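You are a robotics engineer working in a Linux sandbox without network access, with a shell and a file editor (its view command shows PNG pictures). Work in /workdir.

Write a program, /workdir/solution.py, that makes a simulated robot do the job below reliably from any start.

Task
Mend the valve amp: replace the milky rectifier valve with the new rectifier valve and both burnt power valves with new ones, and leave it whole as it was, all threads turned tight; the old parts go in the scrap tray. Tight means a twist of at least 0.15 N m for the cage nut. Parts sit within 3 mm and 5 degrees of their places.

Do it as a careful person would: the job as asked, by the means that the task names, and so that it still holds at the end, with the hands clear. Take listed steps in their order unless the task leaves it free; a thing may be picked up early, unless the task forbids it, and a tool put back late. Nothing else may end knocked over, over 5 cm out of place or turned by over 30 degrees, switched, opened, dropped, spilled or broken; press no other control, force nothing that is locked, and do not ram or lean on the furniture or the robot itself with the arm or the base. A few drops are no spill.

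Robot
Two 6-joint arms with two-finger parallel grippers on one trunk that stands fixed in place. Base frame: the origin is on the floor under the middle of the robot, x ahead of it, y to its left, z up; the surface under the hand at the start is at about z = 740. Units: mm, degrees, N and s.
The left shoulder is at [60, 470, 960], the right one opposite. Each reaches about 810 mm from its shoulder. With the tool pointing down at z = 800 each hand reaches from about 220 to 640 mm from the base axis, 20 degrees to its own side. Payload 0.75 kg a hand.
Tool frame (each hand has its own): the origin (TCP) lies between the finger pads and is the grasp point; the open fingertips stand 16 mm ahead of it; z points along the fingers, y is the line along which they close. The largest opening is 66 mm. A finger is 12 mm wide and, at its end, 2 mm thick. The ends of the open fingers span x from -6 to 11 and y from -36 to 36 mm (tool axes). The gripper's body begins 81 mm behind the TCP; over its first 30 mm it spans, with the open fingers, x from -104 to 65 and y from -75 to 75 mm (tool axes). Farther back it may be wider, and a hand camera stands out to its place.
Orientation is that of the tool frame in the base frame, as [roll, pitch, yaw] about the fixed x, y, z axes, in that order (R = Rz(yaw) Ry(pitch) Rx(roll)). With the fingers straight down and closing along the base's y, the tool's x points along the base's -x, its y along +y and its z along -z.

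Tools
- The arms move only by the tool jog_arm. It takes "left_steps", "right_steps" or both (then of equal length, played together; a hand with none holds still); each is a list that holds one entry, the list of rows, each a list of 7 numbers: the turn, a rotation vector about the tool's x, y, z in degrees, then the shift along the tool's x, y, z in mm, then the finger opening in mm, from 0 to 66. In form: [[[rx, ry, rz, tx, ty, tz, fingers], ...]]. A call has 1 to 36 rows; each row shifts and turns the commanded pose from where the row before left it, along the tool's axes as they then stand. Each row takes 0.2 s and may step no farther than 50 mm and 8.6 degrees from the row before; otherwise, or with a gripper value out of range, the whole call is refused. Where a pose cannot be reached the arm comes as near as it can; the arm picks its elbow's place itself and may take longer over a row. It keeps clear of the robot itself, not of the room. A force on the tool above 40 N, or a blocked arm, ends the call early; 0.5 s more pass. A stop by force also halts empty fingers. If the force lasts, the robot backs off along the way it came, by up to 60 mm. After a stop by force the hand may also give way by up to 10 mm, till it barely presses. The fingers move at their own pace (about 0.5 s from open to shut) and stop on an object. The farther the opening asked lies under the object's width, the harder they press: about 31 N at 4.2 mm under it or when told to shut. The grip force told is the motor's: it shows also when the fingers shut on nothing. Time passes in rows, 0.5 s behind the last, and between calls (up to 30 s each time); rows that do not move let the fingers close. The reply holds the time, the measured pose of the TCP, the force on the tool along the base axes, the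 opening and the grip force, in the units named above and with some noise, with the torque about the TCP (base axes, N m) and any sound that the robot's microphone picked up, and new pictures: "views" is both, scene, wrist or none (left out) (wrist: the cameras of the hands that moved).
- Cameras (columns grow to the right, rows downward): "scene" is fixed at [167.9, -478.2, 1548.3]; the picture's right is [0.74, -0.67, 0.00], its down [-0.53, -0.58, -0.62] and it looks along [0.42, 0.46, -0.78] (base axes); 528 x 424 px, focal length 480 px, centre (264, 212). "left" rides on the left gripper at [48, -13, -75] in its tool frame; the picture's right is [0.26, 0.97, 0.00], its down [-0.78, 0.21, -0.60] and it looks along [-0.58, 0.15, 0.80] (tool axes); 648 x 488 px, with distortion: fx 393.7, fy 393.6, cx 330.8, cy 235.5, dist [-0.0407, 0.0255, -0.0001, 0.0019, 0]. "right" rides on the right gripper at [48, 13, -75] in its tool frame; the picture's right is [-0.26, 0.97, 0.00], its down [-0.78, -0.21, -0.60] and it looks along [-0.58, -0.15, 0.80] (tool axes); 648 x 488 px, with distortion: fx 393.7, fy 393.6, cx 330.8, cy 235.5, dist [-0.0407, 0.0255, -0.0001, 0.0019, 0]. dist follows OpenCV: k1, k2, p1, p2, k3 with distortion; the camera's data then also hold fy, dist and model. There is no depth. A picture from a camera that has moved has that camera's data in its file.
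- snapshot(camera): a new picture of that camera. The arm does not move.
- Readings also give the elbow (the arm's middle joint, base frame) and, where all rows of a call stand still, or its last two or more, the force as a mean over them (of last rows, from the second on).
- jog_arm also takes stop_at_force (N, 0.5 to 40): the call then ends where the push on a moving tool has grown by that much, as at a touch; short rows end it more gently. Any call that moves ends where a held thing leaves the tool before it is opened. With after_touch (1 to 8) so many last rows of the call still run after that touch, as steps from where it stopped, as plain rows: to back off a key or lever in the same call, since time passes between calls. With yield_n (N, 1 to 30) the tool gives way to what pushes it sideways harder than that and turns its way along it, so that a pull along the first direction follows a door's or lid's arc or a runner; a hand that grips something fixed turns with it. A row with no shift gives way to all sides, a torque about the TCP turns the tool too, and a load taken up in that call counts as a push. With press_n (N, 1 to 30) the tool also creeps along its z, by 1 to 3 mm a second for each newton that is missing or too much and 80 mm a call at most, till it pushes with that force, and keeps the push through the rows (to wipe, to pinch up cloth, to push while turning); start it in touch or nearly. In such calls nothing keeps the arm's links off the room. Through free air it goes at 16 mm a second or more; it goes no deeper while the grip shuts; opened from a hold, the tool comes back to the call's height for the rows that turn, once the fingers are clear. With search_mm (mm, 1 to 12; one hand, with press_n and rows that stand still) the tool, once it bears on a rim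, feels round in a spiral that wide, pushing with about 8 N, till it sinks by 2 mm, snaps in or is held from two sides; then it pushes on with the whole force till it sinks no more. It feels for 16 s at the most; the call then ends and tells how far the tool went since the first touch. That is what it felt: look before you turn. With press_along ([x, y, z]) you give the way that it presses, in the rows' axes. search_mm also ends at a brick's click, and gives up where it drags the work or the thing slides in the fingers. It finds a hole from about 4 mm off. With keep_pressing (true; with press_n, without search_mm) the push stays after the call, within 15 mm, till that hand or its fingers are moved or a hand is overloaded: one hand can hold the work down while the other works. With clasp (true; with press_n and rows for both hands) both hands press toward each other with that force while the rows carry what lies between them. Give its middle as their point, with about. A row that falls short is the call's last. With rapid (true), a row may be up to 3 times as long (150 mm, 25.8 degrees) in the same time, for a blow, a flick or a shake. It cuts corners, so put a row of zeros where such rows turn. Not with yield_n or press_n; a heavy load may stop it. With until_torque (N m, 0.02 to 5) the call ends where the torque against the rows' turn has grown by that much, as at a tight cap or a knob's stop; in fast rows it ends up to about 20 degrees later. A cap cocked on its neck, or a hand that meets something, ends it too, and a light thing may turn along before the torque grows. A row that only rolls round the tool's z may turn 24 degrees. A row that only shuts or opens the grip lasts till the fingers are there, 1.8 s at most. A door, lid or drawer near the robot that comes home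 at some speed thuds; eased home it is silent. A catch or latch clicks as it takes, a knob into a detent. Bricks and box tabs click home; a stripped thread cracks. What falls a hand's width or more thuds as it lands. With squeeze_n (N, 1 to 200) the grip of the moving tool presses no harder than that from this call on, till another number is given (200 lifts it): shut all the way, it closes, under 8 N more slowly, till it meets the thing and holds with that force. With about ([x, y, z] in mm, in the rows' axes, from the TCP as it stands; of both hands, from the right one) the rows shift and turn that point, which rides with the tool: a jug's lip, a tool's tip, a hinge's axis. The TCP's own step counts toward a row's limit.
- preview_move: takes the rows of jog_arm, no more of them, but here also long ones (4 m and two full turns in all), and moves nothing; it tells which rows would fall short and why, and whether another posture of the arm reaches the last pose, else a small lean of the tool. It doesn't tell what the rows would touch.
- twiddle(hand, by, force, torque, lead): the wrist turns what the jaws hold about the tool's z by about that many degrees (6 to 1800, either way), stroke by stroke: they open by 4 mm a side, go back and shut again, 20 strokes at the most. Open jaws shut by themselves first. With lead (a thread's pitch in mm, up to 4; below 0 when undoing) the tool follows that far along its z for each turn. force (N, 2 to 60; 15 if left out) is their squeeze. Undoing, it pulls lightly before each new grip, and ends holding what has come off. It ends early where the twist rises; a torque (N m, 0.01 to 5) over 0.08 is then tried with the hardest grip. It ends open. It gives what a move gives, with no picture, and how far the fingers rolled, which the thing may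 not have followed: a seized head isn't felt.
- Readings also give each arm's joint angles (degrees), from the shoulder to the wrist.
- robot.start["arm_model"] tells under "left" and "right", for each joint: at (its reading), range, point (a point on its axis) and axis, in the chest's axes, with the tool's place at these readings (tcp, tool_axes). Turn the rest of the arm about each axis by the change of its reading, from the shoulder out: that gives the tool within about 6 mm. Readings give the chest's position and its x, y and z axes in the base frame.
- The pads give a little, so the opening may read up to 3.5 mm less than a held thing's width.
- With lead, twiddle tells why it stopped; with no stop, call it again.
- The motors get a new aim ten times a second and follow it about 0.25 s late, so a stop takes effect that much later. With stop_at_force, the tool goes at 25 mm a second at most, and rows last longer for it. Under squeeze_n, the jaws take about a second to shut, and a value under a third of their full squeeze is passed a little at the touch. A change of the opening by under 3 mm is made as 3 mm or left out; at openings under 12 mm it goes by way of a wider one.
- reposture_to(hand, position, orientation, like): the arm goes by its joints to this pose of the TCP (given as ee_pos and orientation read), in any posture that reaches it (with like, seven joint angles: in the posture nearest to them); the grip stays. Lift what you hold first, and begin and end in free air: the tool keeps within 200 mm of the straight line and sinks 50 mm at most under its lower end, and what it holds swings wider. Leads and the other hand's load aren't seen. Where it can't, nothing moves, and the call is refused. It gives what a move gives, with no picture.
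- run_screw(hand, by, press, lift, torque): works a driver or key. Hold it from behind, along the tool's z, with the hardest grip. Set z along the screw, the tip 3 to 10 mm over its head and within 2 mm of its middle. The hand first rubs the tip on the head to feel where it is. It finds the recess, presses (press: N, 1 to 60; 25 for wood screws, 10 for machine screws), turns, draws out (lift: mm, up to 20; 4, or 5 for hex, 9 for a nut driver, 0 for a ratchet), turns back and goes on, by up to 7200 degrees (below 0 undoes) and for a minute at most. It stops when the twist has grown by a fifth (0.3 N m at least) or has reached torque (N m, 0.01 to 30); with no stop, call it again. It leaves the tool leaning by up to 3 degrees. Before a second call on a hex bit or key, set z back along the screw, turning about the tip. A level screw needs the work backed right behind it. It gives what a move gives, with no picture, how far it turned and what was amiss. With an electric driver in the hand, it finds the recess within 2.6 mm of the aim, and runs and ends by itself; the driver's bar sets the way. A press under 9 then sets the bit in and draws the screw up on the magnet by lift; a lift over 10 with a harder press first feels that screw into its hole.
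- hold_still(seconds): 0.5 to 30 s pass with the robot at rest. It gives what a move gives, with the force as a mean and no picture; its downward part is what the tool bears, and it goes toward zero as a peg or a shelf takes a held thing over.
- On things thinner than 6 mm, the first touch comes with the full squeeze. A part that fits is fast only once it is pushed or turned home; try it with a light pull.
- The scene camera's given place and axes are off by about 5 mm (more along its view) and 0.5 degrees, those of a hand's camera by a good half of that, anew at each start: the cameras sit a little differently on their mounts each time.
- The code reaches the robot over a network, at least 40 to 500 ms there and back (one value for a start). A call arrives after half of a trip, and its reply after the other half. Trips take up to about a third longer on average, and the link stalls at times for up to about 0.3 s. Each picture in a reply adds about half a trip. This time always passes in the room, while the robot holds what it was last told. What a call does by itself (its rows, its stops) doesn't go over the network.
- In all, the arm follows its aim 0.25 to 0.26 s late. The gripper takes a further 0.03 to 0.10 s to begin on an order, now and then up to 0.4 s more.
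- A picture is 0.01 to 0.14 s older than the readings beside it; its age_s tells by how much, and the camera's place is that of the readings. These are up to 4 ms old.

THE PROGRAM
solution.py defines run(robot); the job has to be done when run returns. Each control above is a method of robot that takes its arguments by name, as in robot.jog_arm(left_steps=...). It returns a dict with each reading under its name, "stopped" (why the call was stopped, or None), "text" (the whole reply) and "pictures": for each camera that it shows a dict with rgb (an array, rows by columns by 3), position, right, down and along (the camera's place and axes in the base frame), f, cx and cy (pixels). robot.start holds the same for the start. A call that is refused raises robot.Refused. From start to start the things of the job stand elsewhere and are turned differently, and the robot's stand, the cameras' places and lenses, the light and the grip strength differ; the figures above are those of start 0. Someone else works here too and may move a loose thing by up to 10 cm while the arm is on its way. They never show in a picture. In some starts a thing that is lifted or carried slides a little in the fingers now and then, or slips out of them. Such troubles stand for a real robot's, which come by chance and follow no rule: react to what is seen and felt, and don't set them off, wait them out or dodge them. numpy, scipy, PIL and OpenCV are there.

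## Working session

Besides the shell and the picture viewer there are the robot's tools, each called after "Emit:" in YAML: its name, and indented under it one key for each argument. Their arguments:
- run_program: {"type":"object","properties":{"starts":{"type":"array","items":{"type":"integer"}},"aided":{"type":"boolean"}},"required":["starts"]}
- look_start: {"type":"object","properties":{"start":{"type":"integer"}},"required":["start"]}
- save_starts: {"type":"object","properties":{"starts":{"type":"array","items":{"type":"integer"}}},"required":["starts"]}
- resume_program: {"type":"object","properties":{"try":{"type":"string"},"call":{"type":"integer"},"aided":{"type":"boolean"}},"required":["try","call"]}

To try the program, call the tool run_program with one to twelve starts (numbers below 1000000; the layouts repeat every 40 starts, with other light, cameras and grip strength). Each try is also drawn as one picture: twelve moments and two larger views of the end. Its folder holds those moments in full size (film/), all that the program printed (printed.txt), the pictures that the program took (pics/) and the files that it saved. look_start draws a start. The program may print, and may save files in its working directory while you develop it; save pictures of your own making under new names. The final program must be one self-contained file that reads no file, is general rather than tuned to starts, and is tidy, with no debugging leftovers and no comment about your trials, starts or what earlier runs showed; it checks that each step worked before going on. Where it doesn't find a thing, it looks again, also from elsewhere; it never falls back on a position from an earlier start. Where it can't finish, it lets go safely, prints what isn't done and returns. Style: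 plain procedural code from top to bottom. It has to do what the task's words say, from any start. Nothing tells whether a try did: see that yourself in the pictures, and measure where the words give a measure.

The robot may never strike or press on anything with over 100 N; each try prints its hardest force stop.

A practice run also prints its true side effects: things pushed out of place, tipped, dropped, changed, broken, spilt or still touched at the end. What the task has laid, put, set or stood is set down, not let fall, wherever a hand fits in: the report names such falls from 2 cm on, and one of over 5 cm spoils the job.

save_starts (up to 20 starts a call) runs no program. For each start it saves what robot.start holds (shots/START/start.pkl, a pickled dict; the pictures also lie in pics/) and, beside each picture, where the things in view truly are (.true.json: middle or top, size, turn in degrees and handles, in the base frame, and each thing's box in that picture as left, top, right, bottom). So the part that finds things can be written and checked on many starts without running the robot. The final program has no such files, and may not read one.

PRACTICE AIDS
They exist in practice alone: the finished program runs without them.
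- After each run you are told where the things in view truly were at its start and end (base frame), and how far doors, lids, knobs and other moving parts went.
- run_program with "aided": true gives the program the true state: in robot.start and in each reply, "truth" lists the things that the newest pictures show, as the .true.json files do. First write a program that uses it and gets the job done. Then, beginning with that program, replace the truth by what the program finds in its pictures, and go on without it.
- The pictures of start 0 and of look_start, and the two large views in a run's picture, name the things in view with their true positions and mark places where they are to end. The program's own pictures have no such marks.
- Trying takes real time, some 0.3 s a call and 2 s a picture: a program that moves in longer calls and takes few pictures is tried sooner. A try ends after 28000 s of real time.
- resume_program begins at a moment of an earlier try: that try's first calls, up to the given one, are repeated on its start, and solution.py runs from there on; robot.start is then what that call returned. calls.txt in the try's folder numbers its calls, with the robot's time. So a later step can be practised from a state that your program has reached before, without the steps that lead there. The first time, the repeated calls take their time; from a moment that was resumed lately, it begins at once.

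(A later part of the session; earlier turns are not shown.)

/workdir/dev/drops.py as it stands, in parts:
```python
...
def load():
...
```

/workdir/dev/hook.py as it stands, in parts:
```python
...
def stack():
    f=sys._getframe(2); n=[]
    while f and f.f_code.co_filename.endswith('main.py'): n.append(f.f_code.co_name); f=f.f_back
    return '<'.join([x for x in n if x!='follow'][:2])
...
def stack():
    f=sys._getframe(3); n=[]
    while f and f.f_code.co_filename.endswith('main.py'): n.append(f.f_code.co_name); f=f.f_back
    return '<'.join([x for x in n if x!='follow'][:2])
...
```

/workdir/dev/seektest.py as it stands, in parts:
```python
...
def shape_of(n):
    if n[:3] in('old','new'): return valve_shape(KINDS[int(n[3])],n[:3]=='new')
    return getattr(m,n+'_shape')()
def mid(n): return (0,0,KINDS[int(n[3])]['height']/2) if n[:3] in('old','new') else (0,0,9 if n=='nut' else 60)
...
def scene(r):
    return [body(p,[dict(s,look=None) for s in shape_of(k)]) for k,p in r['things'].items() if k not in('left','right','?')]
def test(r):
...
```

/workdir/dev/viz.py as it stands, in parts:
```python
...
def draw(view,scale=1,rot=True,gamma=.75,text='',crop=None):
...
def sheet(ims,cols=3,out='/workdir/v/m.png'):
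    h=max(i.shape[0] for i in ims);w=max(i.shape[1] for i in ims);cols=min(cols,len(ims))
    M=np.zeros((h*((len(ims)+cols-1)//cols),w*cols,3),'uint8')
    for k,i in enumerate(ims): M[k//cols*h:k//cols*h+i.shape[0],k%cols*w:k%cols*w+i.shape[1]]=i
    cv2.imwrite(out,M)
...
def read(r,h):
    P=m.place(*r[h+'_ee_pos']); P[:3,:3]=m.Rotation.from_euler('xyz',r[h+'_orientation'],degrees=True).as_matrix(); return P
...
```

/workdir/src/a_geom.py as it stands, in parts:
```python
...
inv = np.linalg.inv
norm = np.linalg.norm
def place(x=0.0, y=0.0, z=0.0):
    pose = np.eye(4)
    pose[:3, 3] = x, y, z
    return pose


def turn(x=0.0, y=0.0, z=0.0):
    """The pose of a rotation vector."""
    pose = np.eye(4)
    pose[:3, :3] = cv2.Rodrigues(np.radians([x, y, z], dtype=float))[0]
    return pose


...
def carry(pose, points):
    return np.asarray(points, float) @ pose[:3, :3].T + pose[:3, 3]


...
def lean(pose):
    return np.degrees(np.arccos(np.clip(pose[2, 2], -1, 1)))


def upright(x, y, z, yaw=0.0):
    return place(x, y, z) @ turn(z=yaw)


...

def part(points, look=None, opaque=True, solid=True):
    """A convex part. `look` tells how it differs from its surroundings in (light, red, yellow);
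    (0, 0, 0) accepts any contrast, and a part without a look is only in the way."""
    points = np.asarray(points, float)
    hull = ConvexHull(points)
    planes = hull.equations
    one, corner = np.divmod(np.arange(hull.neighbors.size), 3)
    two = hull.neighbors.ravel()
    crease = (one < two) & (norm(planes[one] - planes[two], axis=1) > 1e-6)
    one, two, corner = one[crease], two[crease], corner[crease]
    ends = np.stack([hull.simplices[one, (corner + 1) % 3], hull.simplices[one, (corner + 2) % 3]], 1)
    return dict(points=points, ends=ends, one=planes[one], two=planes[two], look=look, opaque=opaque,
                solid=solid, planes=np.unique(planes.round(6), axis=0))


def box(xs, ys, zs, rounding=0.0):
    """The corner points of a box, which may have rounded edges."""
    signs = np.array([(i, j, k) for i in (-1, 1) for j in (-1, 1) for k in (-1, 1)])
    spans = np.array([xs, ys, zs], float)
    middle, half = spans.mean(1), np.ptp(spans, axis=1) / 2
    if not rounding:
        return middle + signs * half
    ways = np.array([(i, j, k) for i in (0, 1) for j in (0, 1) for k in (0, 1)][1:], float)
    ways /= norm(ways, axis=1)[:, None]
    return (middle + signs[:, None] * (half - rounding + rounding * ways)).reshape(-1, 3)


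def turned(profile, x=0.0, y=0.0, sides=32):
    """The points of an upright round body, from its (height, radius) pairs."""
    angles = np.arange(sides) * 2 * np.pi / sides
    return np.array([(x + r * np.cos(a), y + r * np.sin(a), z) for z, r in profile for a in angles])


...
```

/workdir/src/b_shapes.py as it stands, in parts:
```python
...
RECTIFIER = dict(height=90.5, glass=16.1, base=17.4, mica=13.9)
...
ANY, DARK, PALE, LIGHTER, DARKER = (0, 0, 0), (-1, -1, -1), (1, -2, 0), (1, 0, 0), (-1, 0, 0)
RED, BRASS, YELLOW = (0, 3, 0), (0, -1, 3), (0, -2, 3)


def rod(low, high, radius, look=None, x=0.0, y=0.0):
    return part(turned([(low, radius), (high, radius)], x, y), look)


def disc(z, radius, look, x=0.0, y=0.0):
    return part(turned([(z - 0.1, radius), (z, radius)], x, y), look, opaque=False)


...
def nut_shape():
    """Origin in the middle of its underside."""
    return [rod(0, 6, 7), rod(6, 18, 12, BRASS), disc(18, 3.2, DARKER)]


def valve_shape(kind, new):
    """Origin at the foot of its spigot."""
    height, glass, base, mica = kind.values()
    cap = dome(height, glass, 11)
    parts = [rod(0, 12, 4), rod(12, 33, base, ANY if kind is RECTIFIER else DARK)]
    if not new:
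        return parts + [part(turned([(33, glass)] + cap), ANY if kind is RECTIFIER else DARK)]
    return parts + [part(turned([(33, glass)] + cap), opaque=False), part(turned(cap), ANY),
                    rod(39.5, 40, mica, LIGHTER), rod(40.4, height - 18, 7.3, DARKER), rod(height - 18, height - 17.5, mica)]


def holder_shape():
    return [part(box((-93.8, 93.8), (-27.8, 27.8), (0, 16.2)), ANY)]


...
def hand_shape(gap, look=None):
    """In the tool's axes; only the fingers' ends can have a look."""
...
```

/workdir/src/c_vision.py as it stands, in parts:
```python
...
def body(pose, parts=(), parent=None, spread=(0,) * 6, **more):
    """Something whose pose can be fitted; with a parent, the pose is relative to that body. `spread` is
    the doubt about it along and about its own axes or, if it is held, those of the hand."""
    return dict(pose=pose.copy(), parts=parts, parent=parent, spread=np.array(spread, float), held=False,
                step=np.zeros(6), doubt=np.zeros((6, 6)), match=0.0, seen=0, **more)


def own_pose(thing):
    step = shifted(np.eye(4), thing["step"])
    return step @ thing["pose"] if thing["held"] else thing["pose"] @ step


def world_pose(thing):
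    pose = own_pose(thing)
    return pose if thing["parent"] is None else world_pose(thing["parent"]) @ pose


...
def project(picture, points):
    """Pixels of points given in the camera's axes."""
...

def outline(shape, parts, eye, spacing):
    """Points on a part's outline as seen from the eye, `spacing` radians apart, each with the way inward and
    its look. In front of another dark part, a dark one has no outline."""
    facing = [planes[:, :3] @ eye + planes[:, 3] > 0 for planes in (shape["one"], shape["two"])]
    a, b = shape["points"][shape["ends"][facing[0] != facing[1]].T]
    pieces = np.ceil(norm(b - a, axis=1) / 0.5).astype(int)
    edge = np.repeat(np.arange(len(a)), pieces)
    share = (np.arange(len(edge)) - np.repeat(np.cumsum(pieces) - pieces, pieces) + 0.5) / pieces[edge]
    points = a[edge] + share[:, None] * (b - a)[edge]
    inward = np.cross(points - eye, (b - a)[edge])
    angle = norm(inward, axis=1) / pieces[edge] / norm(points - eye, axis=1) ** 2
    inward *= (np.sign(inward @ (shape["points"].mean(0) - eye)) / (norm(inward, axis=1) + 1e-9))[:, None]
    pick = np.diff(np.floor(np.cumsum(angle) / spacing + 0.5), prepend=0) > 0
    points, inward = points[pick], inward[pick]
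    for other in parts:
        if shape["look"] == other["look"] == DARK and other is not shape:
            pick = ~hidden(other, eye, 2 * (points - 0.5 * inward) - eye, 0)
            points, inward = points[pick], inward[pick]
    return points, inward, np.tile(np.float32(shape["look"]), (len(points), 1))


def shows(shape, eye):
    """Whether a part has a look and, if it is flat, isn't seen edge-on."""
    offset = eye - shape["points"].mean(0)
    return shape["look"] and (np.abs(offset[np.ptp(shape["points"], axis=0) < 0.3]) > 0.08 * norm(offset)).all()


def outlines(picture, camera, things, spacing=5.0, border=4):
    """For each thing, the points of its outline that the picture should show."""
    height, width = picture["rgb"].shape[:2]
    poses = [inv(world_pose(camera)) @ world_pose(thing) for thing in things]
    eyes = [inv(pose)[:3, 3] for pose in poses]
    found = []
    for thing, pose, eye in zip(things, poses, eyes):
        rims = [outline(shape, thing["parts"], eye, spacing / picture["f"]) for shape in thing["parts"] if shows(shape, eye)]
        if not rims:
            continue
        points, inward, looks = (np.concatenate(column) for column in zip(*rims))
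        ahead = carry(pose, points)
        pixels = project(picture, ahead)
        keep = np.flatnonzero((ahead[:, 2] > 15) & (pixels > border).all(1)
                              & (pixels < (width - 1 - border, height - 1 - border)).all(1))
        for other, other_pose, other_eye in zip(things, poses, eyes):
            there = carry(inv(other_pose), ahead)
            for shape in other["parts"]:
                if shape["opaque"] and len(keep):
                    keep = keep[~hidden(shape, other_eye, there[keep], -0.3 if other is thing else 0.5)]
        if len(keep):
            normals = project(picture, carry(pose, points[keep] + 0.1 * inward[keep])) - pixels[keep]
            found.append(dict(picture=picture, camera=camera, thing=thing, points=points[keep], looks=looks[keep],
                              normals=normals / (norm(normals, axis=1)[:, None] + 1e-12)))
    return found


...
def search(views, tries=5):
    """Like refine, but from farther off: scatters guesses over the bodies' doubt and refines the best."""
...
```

```bash
cd /workdir && python3 - <<'E'
p='src/a_geom.py'; s=open(p).read()
old=s[s.index("def part("):s.index("def box(")]
new='''def part(points, look=None, fallen=None, opaque=True, solid=True):
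    """A convex part. `look` tells how it differs from its surroundings in (light, red, yellow), and `fallen` tells
    that where it differs for a thing that isn't upright. (0, 0, 0) accepts any contrast; an empty look has no outline."""
    points = np.asarray(points, float)
    hull = ConvexHull(points)
    planes = hull.equations
    one, corner = np.divmod(np.arange(hull.neighbors.size), 3)
    two = hull.neighbors.ravel()
    crease = (one < two) & (norm(planes[one] - planes[two], axis=1) > 1e-6)
    one, two, corner = one[crease], two[crease], corner[crease]
    ends = np.stack([hull.simplices[one, (corner + 1) % 3], hull.simplices[one, (corner + 2) % 3]], 1)
    return dict(points=points, ends=ends, one=planes[one], two=planes[two], planes=np.unique(planes.round(6), axis=0),
                looks=(look, look if fallen is None else fallen), opaque=opaque, solid=solid)


'''
s=s.replace(old,new); open(p,'w').write(s)

p='src/c_vision.py'; s=open(p).read()
s=s.replace('''def outline(shape, parts, eye, spacing):''','''def outline(shape, look, parts, eye, spacing):''')
s=s.replace('''if shape["look"] == other["look"] == DARK and other is not shape:''','''if look == other["looks"][0] == DARK and other is not shape:''')
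s=s.replace('''np.tile(np.float32(shape["look"]), (len(points), 1))''','''np.tile(np.float32(look), (len(points), 1))''')
s=s.replace('''def shows(shape, eye):
    """Whether a part has a look and, if it is flat, isn't seen edge-on."""
    offset = eye - shape["points"].mean(0)
    return shape["look"] and (np.abs(offset[np.ptp(shape["points"], axis=0) < 0.3]) > 0.08 * norm(offset)).all()
''','''def shows(shape, eye):
    """Whether a part is well away from the eye and, if it is flat, isn't seen edge-on."""
    offset = eye - shape["points"].mean(0)
    return norm(offset) > 20 and (np.abs(offset[np.ptp(shape["points"], axis=0) < 0.3]) > 0.08 * norm(offset)).all()
''')
s=s.replace('''        rims = [outline(shape, thing["parts"], eye, spacing / picture["f"]) for shape in thing["parts"] if shows(shape, eye)]
''','''        looks = [shape["looks"][int(lean(world_pose(thing)) > 45)] for shape in thing["parts"]]
        rims = [outline(shape, look, thing["parts"], eye, spacing / picture["f"])
                for shape, look in zip(thing["parts"], looks) if look and shows(shape, eye)]
''')
open(p,'w').write(s)

p='src/b_shapes.py'; s=open(p).read()
s=s.replace('''RED, BRASS, YELLOW = (0, 3, 0), (0, -1, 3), (0, -2, 3)''','''RED, BRASS, YELLOW, GREY = (0, 3, 0), (0, -1, 3), (0, -2, 3), (-0.5, -2, -3)''')
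s=s.replace('''def rod(low, high, radius, look=None, x=0.0, y=0.0):
    return part(turned([(low, radius), (high, radius)], x, y), look)


def disc(z, radius, look, x=0.0, y=0.0):
    return part(turned([(z - 0.1, radius), (z, radius)], x, y), look, opaque=False)
''','''def rod(low, high, radius, look=None, x=0.0, y=0.0, **more):
    return part(turned([(low, radius), (high, radius)], x, y), look, **more)


def disc(z, radius, look, x=0.0, y=0.0, **more):
    return rod(z - 0.1, z, radius, look, x, y, opaque=False, **more)
''')
s=s.replace('''    return [rod(0, 6, 7), rod(6, 18, 12, BRASS), disc(18, 3.2, DARKER)]''','''    return [rod(0, 6, 7), rod(6, 18, 12, BRASS), disc(18, 3.2, DARKER),
            disc(0.1, 2.8, (), fallen=DARKER), disc(0.1, 7, (), fallen=ANY)]''')
old=s[s.index("    parts = [rod(0, 12, 4)"):s.index("def holder_shape")]
new='''    parts = [rod(0, 12, 4), rod(12, 33, base, ANY) if kind is RECTIFIER else rod(12, 33, base, DARK, fallen=GREY)]
    if not new:
        return parts + [part(turned([(33, glass)] + cap), PALE if kind is RECTIFIER else DARK)]
    return parts + [part(turned([(33, glass)] + cap), opaque=False), part(turned(cap), ANY, ()),
                    rod(39.5, 40, mica, LIGHTER, fallen=()), rod(height - 18, height - 17.5, mica),
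                    rod(40.4, height - 18, 7.3, DARKER, fallen=()), rod(33, height - 12, 0.8 * glass, fallen=GREY, opaque=False)]


'''
s=s.replace(old,new)
open(p,'w').write(s)
E
./build.sh; sed -i 's/dict(s,look=None)/dict(s,looks=(None,None))/' dev/seektest.py
cat > dev/truefit.py <<'E'
import sys,time,pickle; sys.path.insert(0,'/workdir/dev')
from seektest import *
out={}; ims=[]
for r in drops.load():
    n=r['name']; t=r['t']; known=scene(r); best=None
    if t['tilt']<20: st=[turn(z=t['yaw']+90)]
    elif t['tilt']>170: st=[turn(y=180)]
    elif n=='cage': st=[turn(z=t['yaw']+a)@turn(y=90) for a in (0,90,180,270)]
    else: st=[turn(z=t['yaw']+a)@turn(y=t['tilt']) for a in (90,-90,60,-60,120,-120)]
    for s in st:
        thing=body(r['W']@place(*t['centre'])@s@inv(place(*mid(n))),shape_of(n),spread=(2,2,2,4,4,4*(n=='cage')))
        views=[(v['picture'],body(v['camera']),[thing,body(v['hand'],hand_shape(v['gap']))]+known) for v in r['views']][:3]
        sc=search(views,3)
        if best is None or sc>best[0]: best=(sc,thing,views)
    sc,thing,views=best; P=inv(r['W'])@own_pose(thing); out[r['file']]=own_pose(thing)
    print(r['file'],n,len(views),'err',carry(P,mid(n))-t['centre'],'tilt',round(lean(P)),t['tilt'],f"{thing['match']:.2f}/{thing['seen']}",flush=True)
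    if t['tilt']>20:
        for v in views[:2]: ims.append(viz.draw(v,2,text=r['file'][9:-4],crop=(carry(own_pose(thing),mid(n)),220)))
pickle.dump(out,open('/workdir/dev/truefit.pkl','wb')); viz.sheet(ims,9)
E
OMP_NUM_THREADS=1 python3 dev/truefit.py | sort -k2
```

```text
036_start13/drop_8.pkl cage 2 err [ 0.3  -0.37  0.32] tilt 3 3 0.90/349
036_start16/drop_8.pkl cage 2 err [-0.38 -0.41  0.34] tilt 91 90 0.67/142
036_start4/drop_8.pkl cage 2 err [-0.46  0.03 -0.58] tilt 91 90 0.89/45
036_start15/drop_8.pkl cage 3 err [ 0.02 -1.35 -0.55] tilt 0 0 0.94/492
036_start17/drop_8.pkl cage 3 err [ 0.38 -2.03 -0.44] tilt 0 0 0.96/515
036_start14/drop_8.pkl cage 3 err [ 0.4  -1.66 -0.44] tilt 0 0 0.97/513
036_start3/drop_8.pkl cage 3 err [ 1.01 -3.15 -0.68] tilt 0 0 0.89/509
036_start2/drop_8.pkl cage 3 err [-0.45 -0.95  0.52] tilt 0 0 0.89/506
036_start14/drop_5.pkl new0 1 err [ 0.92 -0.12  1.46] tilt 91 92 0.63/53
036_start16/drop_5.pkl new0 2 err [ 1.64 -0.81  0.14] tilt 0 0 0.83/113
036_start15/drop_5.pkl new0 2 err [0.22 0.23 1.74] tilt 91 93 0.45/83
036_start4/drop_5.pkl new0 3 err [ 1.89 -0.55  0.25] tilt 0 0 0.85/153
036_start17/drop_5.pkl new0 3 err [ 1.96 -0.62  0.54] tilt 0 0 0.73/169
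036_start16/drop_6.pkl new1 2 err [0.98 0.18 1.14] tilt 91 92 0.40/44
036_start2/drop_6.pkl new1 3 err [ 0.61  0.4  -0.24] tilt 94 94 0.38/103
036_start14/drop_6.pkl new1 3 err [ 1.32 -0.6  -0.07] tilt 94 94 0.34/108
036_start15/drop_6.pkl new1 3 err [ 2.34 -0.64  0.04] tilt 1 0 0.75/143
036_start4/drop_6.pkl new1 3 err [ 2.62 -1.56 -0.44] tilt 1 0 0.78/133
036_start3/drop_6.pkl new1 3 err [1.24 0.54 1.08] tilt 93 94 0.19/105
036_start17/drop_7.pkl new2 2 err [ 0.86 -1.14  1.13] tilt 93 94 0.34/94
036_start16/drop_7.pkl new2 2 err [-0.34  0.04 -0.41] tilt 97 97 0.50/79
036_start2/drop_7.pkl new2 3 err [ 0.08  0.46 -0.41] tilt 93 93 0.35/92
036_start14/drop_7.pkl new2 3 err [ 1.24 -0.18  0.49] tilt 93 93 0.45/109
036_start3/drop_7.pkl new2 3 err [ 3.06 -1.88 -0.39] tilt 2 0 0.75/132
036_start13/drop_7.pkl new2 3 err [-0.23 -0.79  0.18] tilt 115 115 0.19/111
036_start2/drop_0.pkl nut 3 err [ 0.26 -0.11  0.53] tilt 0 0 0.79/62
036_start4/drop_0.pkl nut 3 err [ 0.78 -1.61 -0.07] tilt 2 0 0.85/60
036_start16/drop_0.pkl nut 3 err [ 0.93 -0.41  0.17] tilt 180 180 0.76/39
036_start13/drop_0.pkl nut 3 err [ 0.96 -0.01  0.62] tilt 180 180 0.62/49
036_start17/drop_0.pkl nut 3 err [ 1.03 -0.51  0.42] tilt 180 180 0.56/53
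036_start14/drop_0.pkl nut 3 err [ 1.22 -1.47  0.03] tilt 1 0 0.85/60
036_start15/drop_0.pkl nut 3 err [ 1.3  -0.58  0.6 ] tilt 90 90 0.80/20
036_start3/drop_0.pkl nut 3 err [ 2.39 -0.91  0.35] tilt 2 0 0.74/66
036_start4/drop_2.pkl old0 2 err [ 0.21 -1.1   0.44] tilt 0 0 0.95/107
036_start13/drop_2.pkl old0 2 err [ 0.27 -0.08 -0.2 ] tilt 92 92 0.89/92
036_start17/drop_2.pkl old0 2 err [ 0.78  0.3  -0.33] tilt 92 92 0.91/101
036_start2/drop_2.pkl old0 2 err [-0.52  1.52  0.56] tilt 93 93 0.80/78
036_start14/drop_2.pkl old0 2 err [0.09 0.08 0.13] tilt 91 92 0.87/91
036_start15/drop_2.pkl old0 2 err [0.25 0.74 0.58] tilt 92 92 0.92/79
036_start16/drop_2.pkl old0 3 err [-0.84 -2.98  1.22] tilt 92 93 0.41/150
036_start3/drop_2.pkl old0 3 err [-1.65  4.09 -1.  ] tilt 94 93 0.42/155
036_start4/drop_3.pkl old1 1 err [ 0.03 -0.82  0.15] tilt 93 93 0.20/42
036_start3/drop_3.pkl old1 1 err [ 0.2  -0.1  -0.23] tilt 92 92 0.55/43
036_start15/drop_3.pkl old1 2 err [ 0.08  0.29 -0.47] tilt 94 93 0.75/77
036_start16/drop_3.pkl old1 2 err [ 0.41 -0.96 -0.68] tilt 95 94 0.58/73
036_start2/drop_4.pkl old2 1 err [ 0.54  0.54 -0.54] tilt 94 93 0.28/31
036_start3/drop_4.pkl old2 1 err [ 0.57 -0.54  1.59] tilt 93 94 0.51/43
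036_start14/drop_4.pkl old2 1 err [-0.11 -0.16 -0.28] tilt 93 92 0.56/33
036_start16/drop_4.pkl old2 2 err [ 0.1  -1.38  1.48] tilt 93 94 0.38/75
036_start17/drop_4.pkl old2 2 err [ 1.07  0.31 -0.25] tilt 93 93 0.55/78
036_start13/drop_4.pkl old2 2 err [-0.25 -1.83  0.58] tilt 93 93 0.27/79
036_start15/drop_4.pkl old2 2 err [-1.64 -1.46  0.19] tilt 92 92 0.41/78
```

View /workdir/v/m.png

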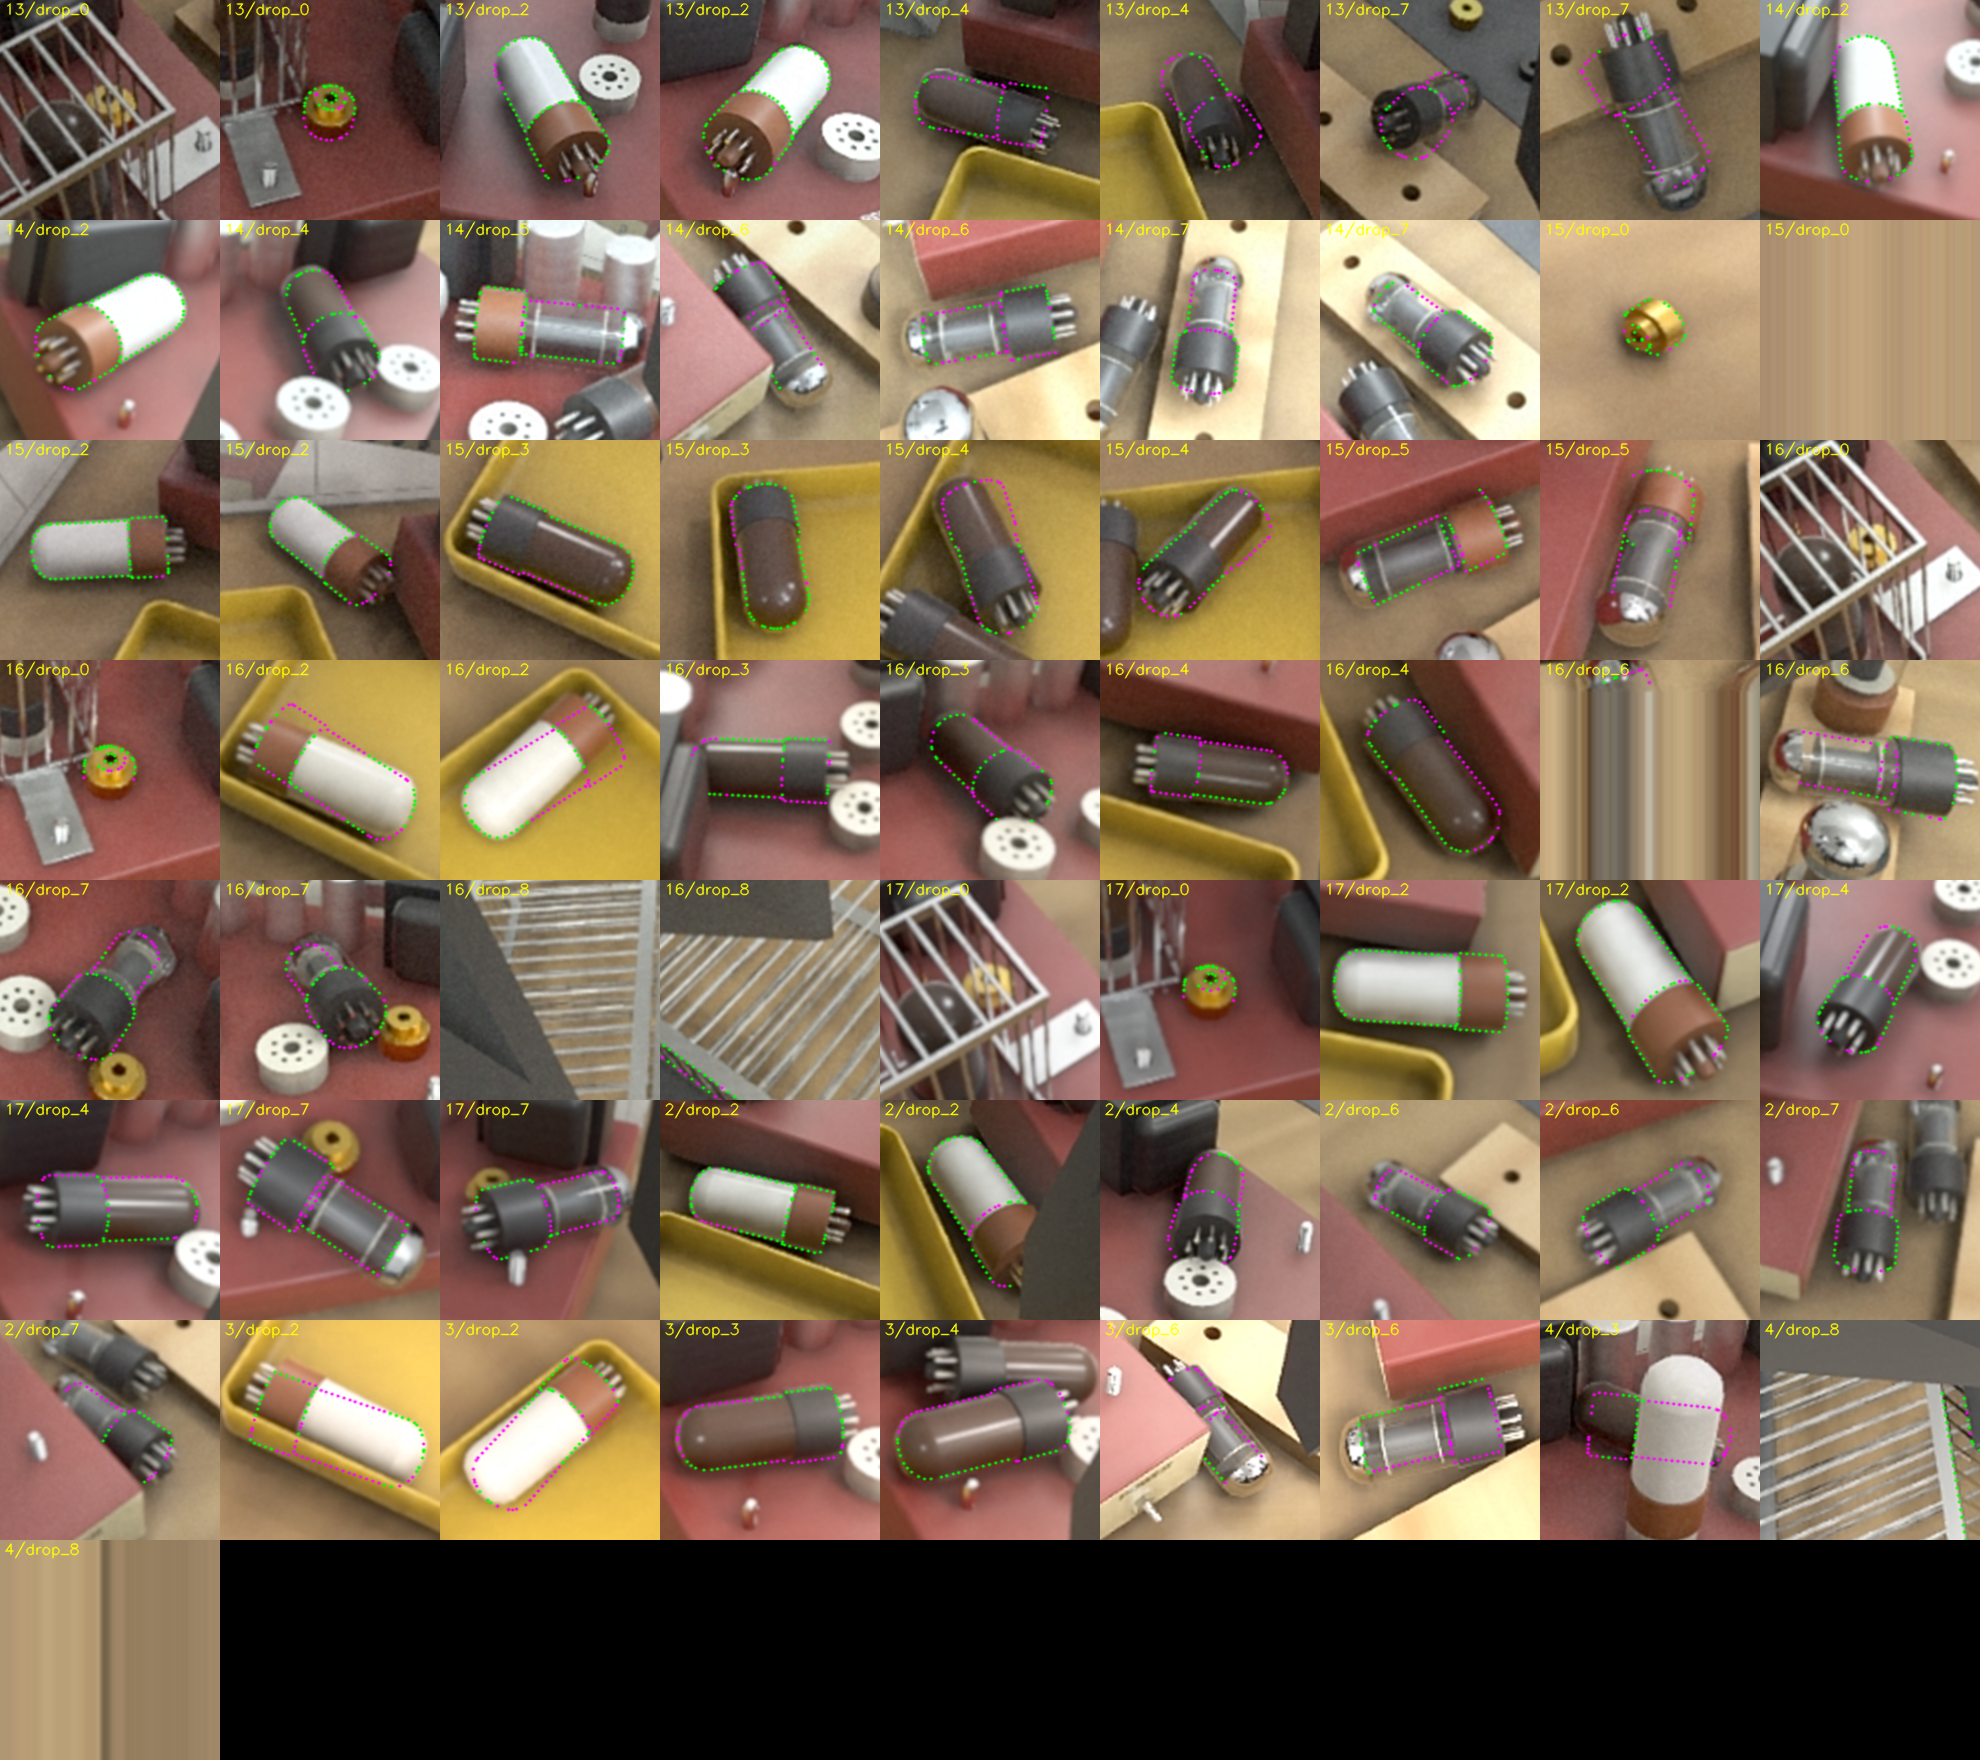

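```bash
cd /workdir && cat > dev/profile.py <<'E'
import sys,time,pickle; sys.path.insert(0,'/workdir/dev')
from seektest import *
T=pickle.load(open('/workdir/dev/truefit.pkl','rb'))
def unwrap(v,P,H):
    eye=v['camera'][:3,3]; a=P[:3,2]; c=carry(P,(0,0,H/2)); n=np.cross(a,c-eye); n/=norm(n)
    zz,rr=np.meshgrid(np.arange(-15,105,.5),np.arange(-30,30.1,.5))
    pts=P[:3,3]+zz[...,None]*a+rr[...,None]*n
    px=project(v['picture'],carry(inv(v['camera']),pts)).astype('float32')
    ok=(px>0).all() and (px<(647,487)).all()
    return cv2.remap(v['picture']['rgb'],px,None,cv2.INTER_LINEAR) if ok else None, np.degrees(np.arccos(a@(eye-c)/norm(eye-c)))
ims=[]; out={}
for r in drops.load():
    n=r['name']; t=r['t']; out[r['file']]=T[r['file']]
    if n[:3] not in('old','new') or t['tilt']<20: continue
    H=KINDS[int(n[3])]['height']; P0=inv(r['W'])@T[r['file']]; h0=np.degrees(np.arctan2(P0[1,2],P0[0,2])); best=None
    for h in h0+np.arange(-30,31,1.5):
        P=r['W']@place(*t['centre'])@turn(z=h)@turn(y=t['tilt'])@place(z=-H/2); sc=0
        for v in r['views']:
            u,ang=unwrap(v,P,H)
            if u is None: continue
            u=u.astype(float); tot=u.sum(2)+40; w=(u[...,0]-u[...,2])/tot+(0.25*np.log(tot) if n!='old0' else 0)
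            for z0,z1 in ((60,90),(110,170)): sc+=np.abs(w[np.r_[20:28,93:101],z0:z1].mean()-w[np.r_[37:46,75:84],z0:z1].mean())
        if best is None or sc>best[0]: best=(sc,P,h)
    P=out[r['file']]=best[1]
    for v in r['views']:
        u,ang=unwrap(v,P,H)
        if u is not None and n!='old0':
            u=u.astype(float); tot=u.sum(2)+15; w=np.clip((u[...,0]-u[...,2])/tot*700+30,0,255)
            im=np.concatenate([((u[...,::-1]/255)**.8*255),np.dstack([w]*3)]).astype('uint8')
            for y in (-14,14): im[60+2*y,::6]=(0,255,0); im[181+2*y,::6]=(0,255,0)
            cv2.putText(im,f"{r['file'][9:-4]} {ang:.0f}",(2,12),0,.45,(0,255,255)); ims.append((n[:3],ang,im))
pickle.dump(out,open('/workdir/dev/truefit2.pkl','wb')); viz.sheet([i[2] for i in sorted(ims,key=lambda i:i[:2])],8)
E
mv dev/profile.py dev/unwrap.py; OMP_NUM_THREADS=1 python3 dev/unwrap.py
```

```text
(no output)
```

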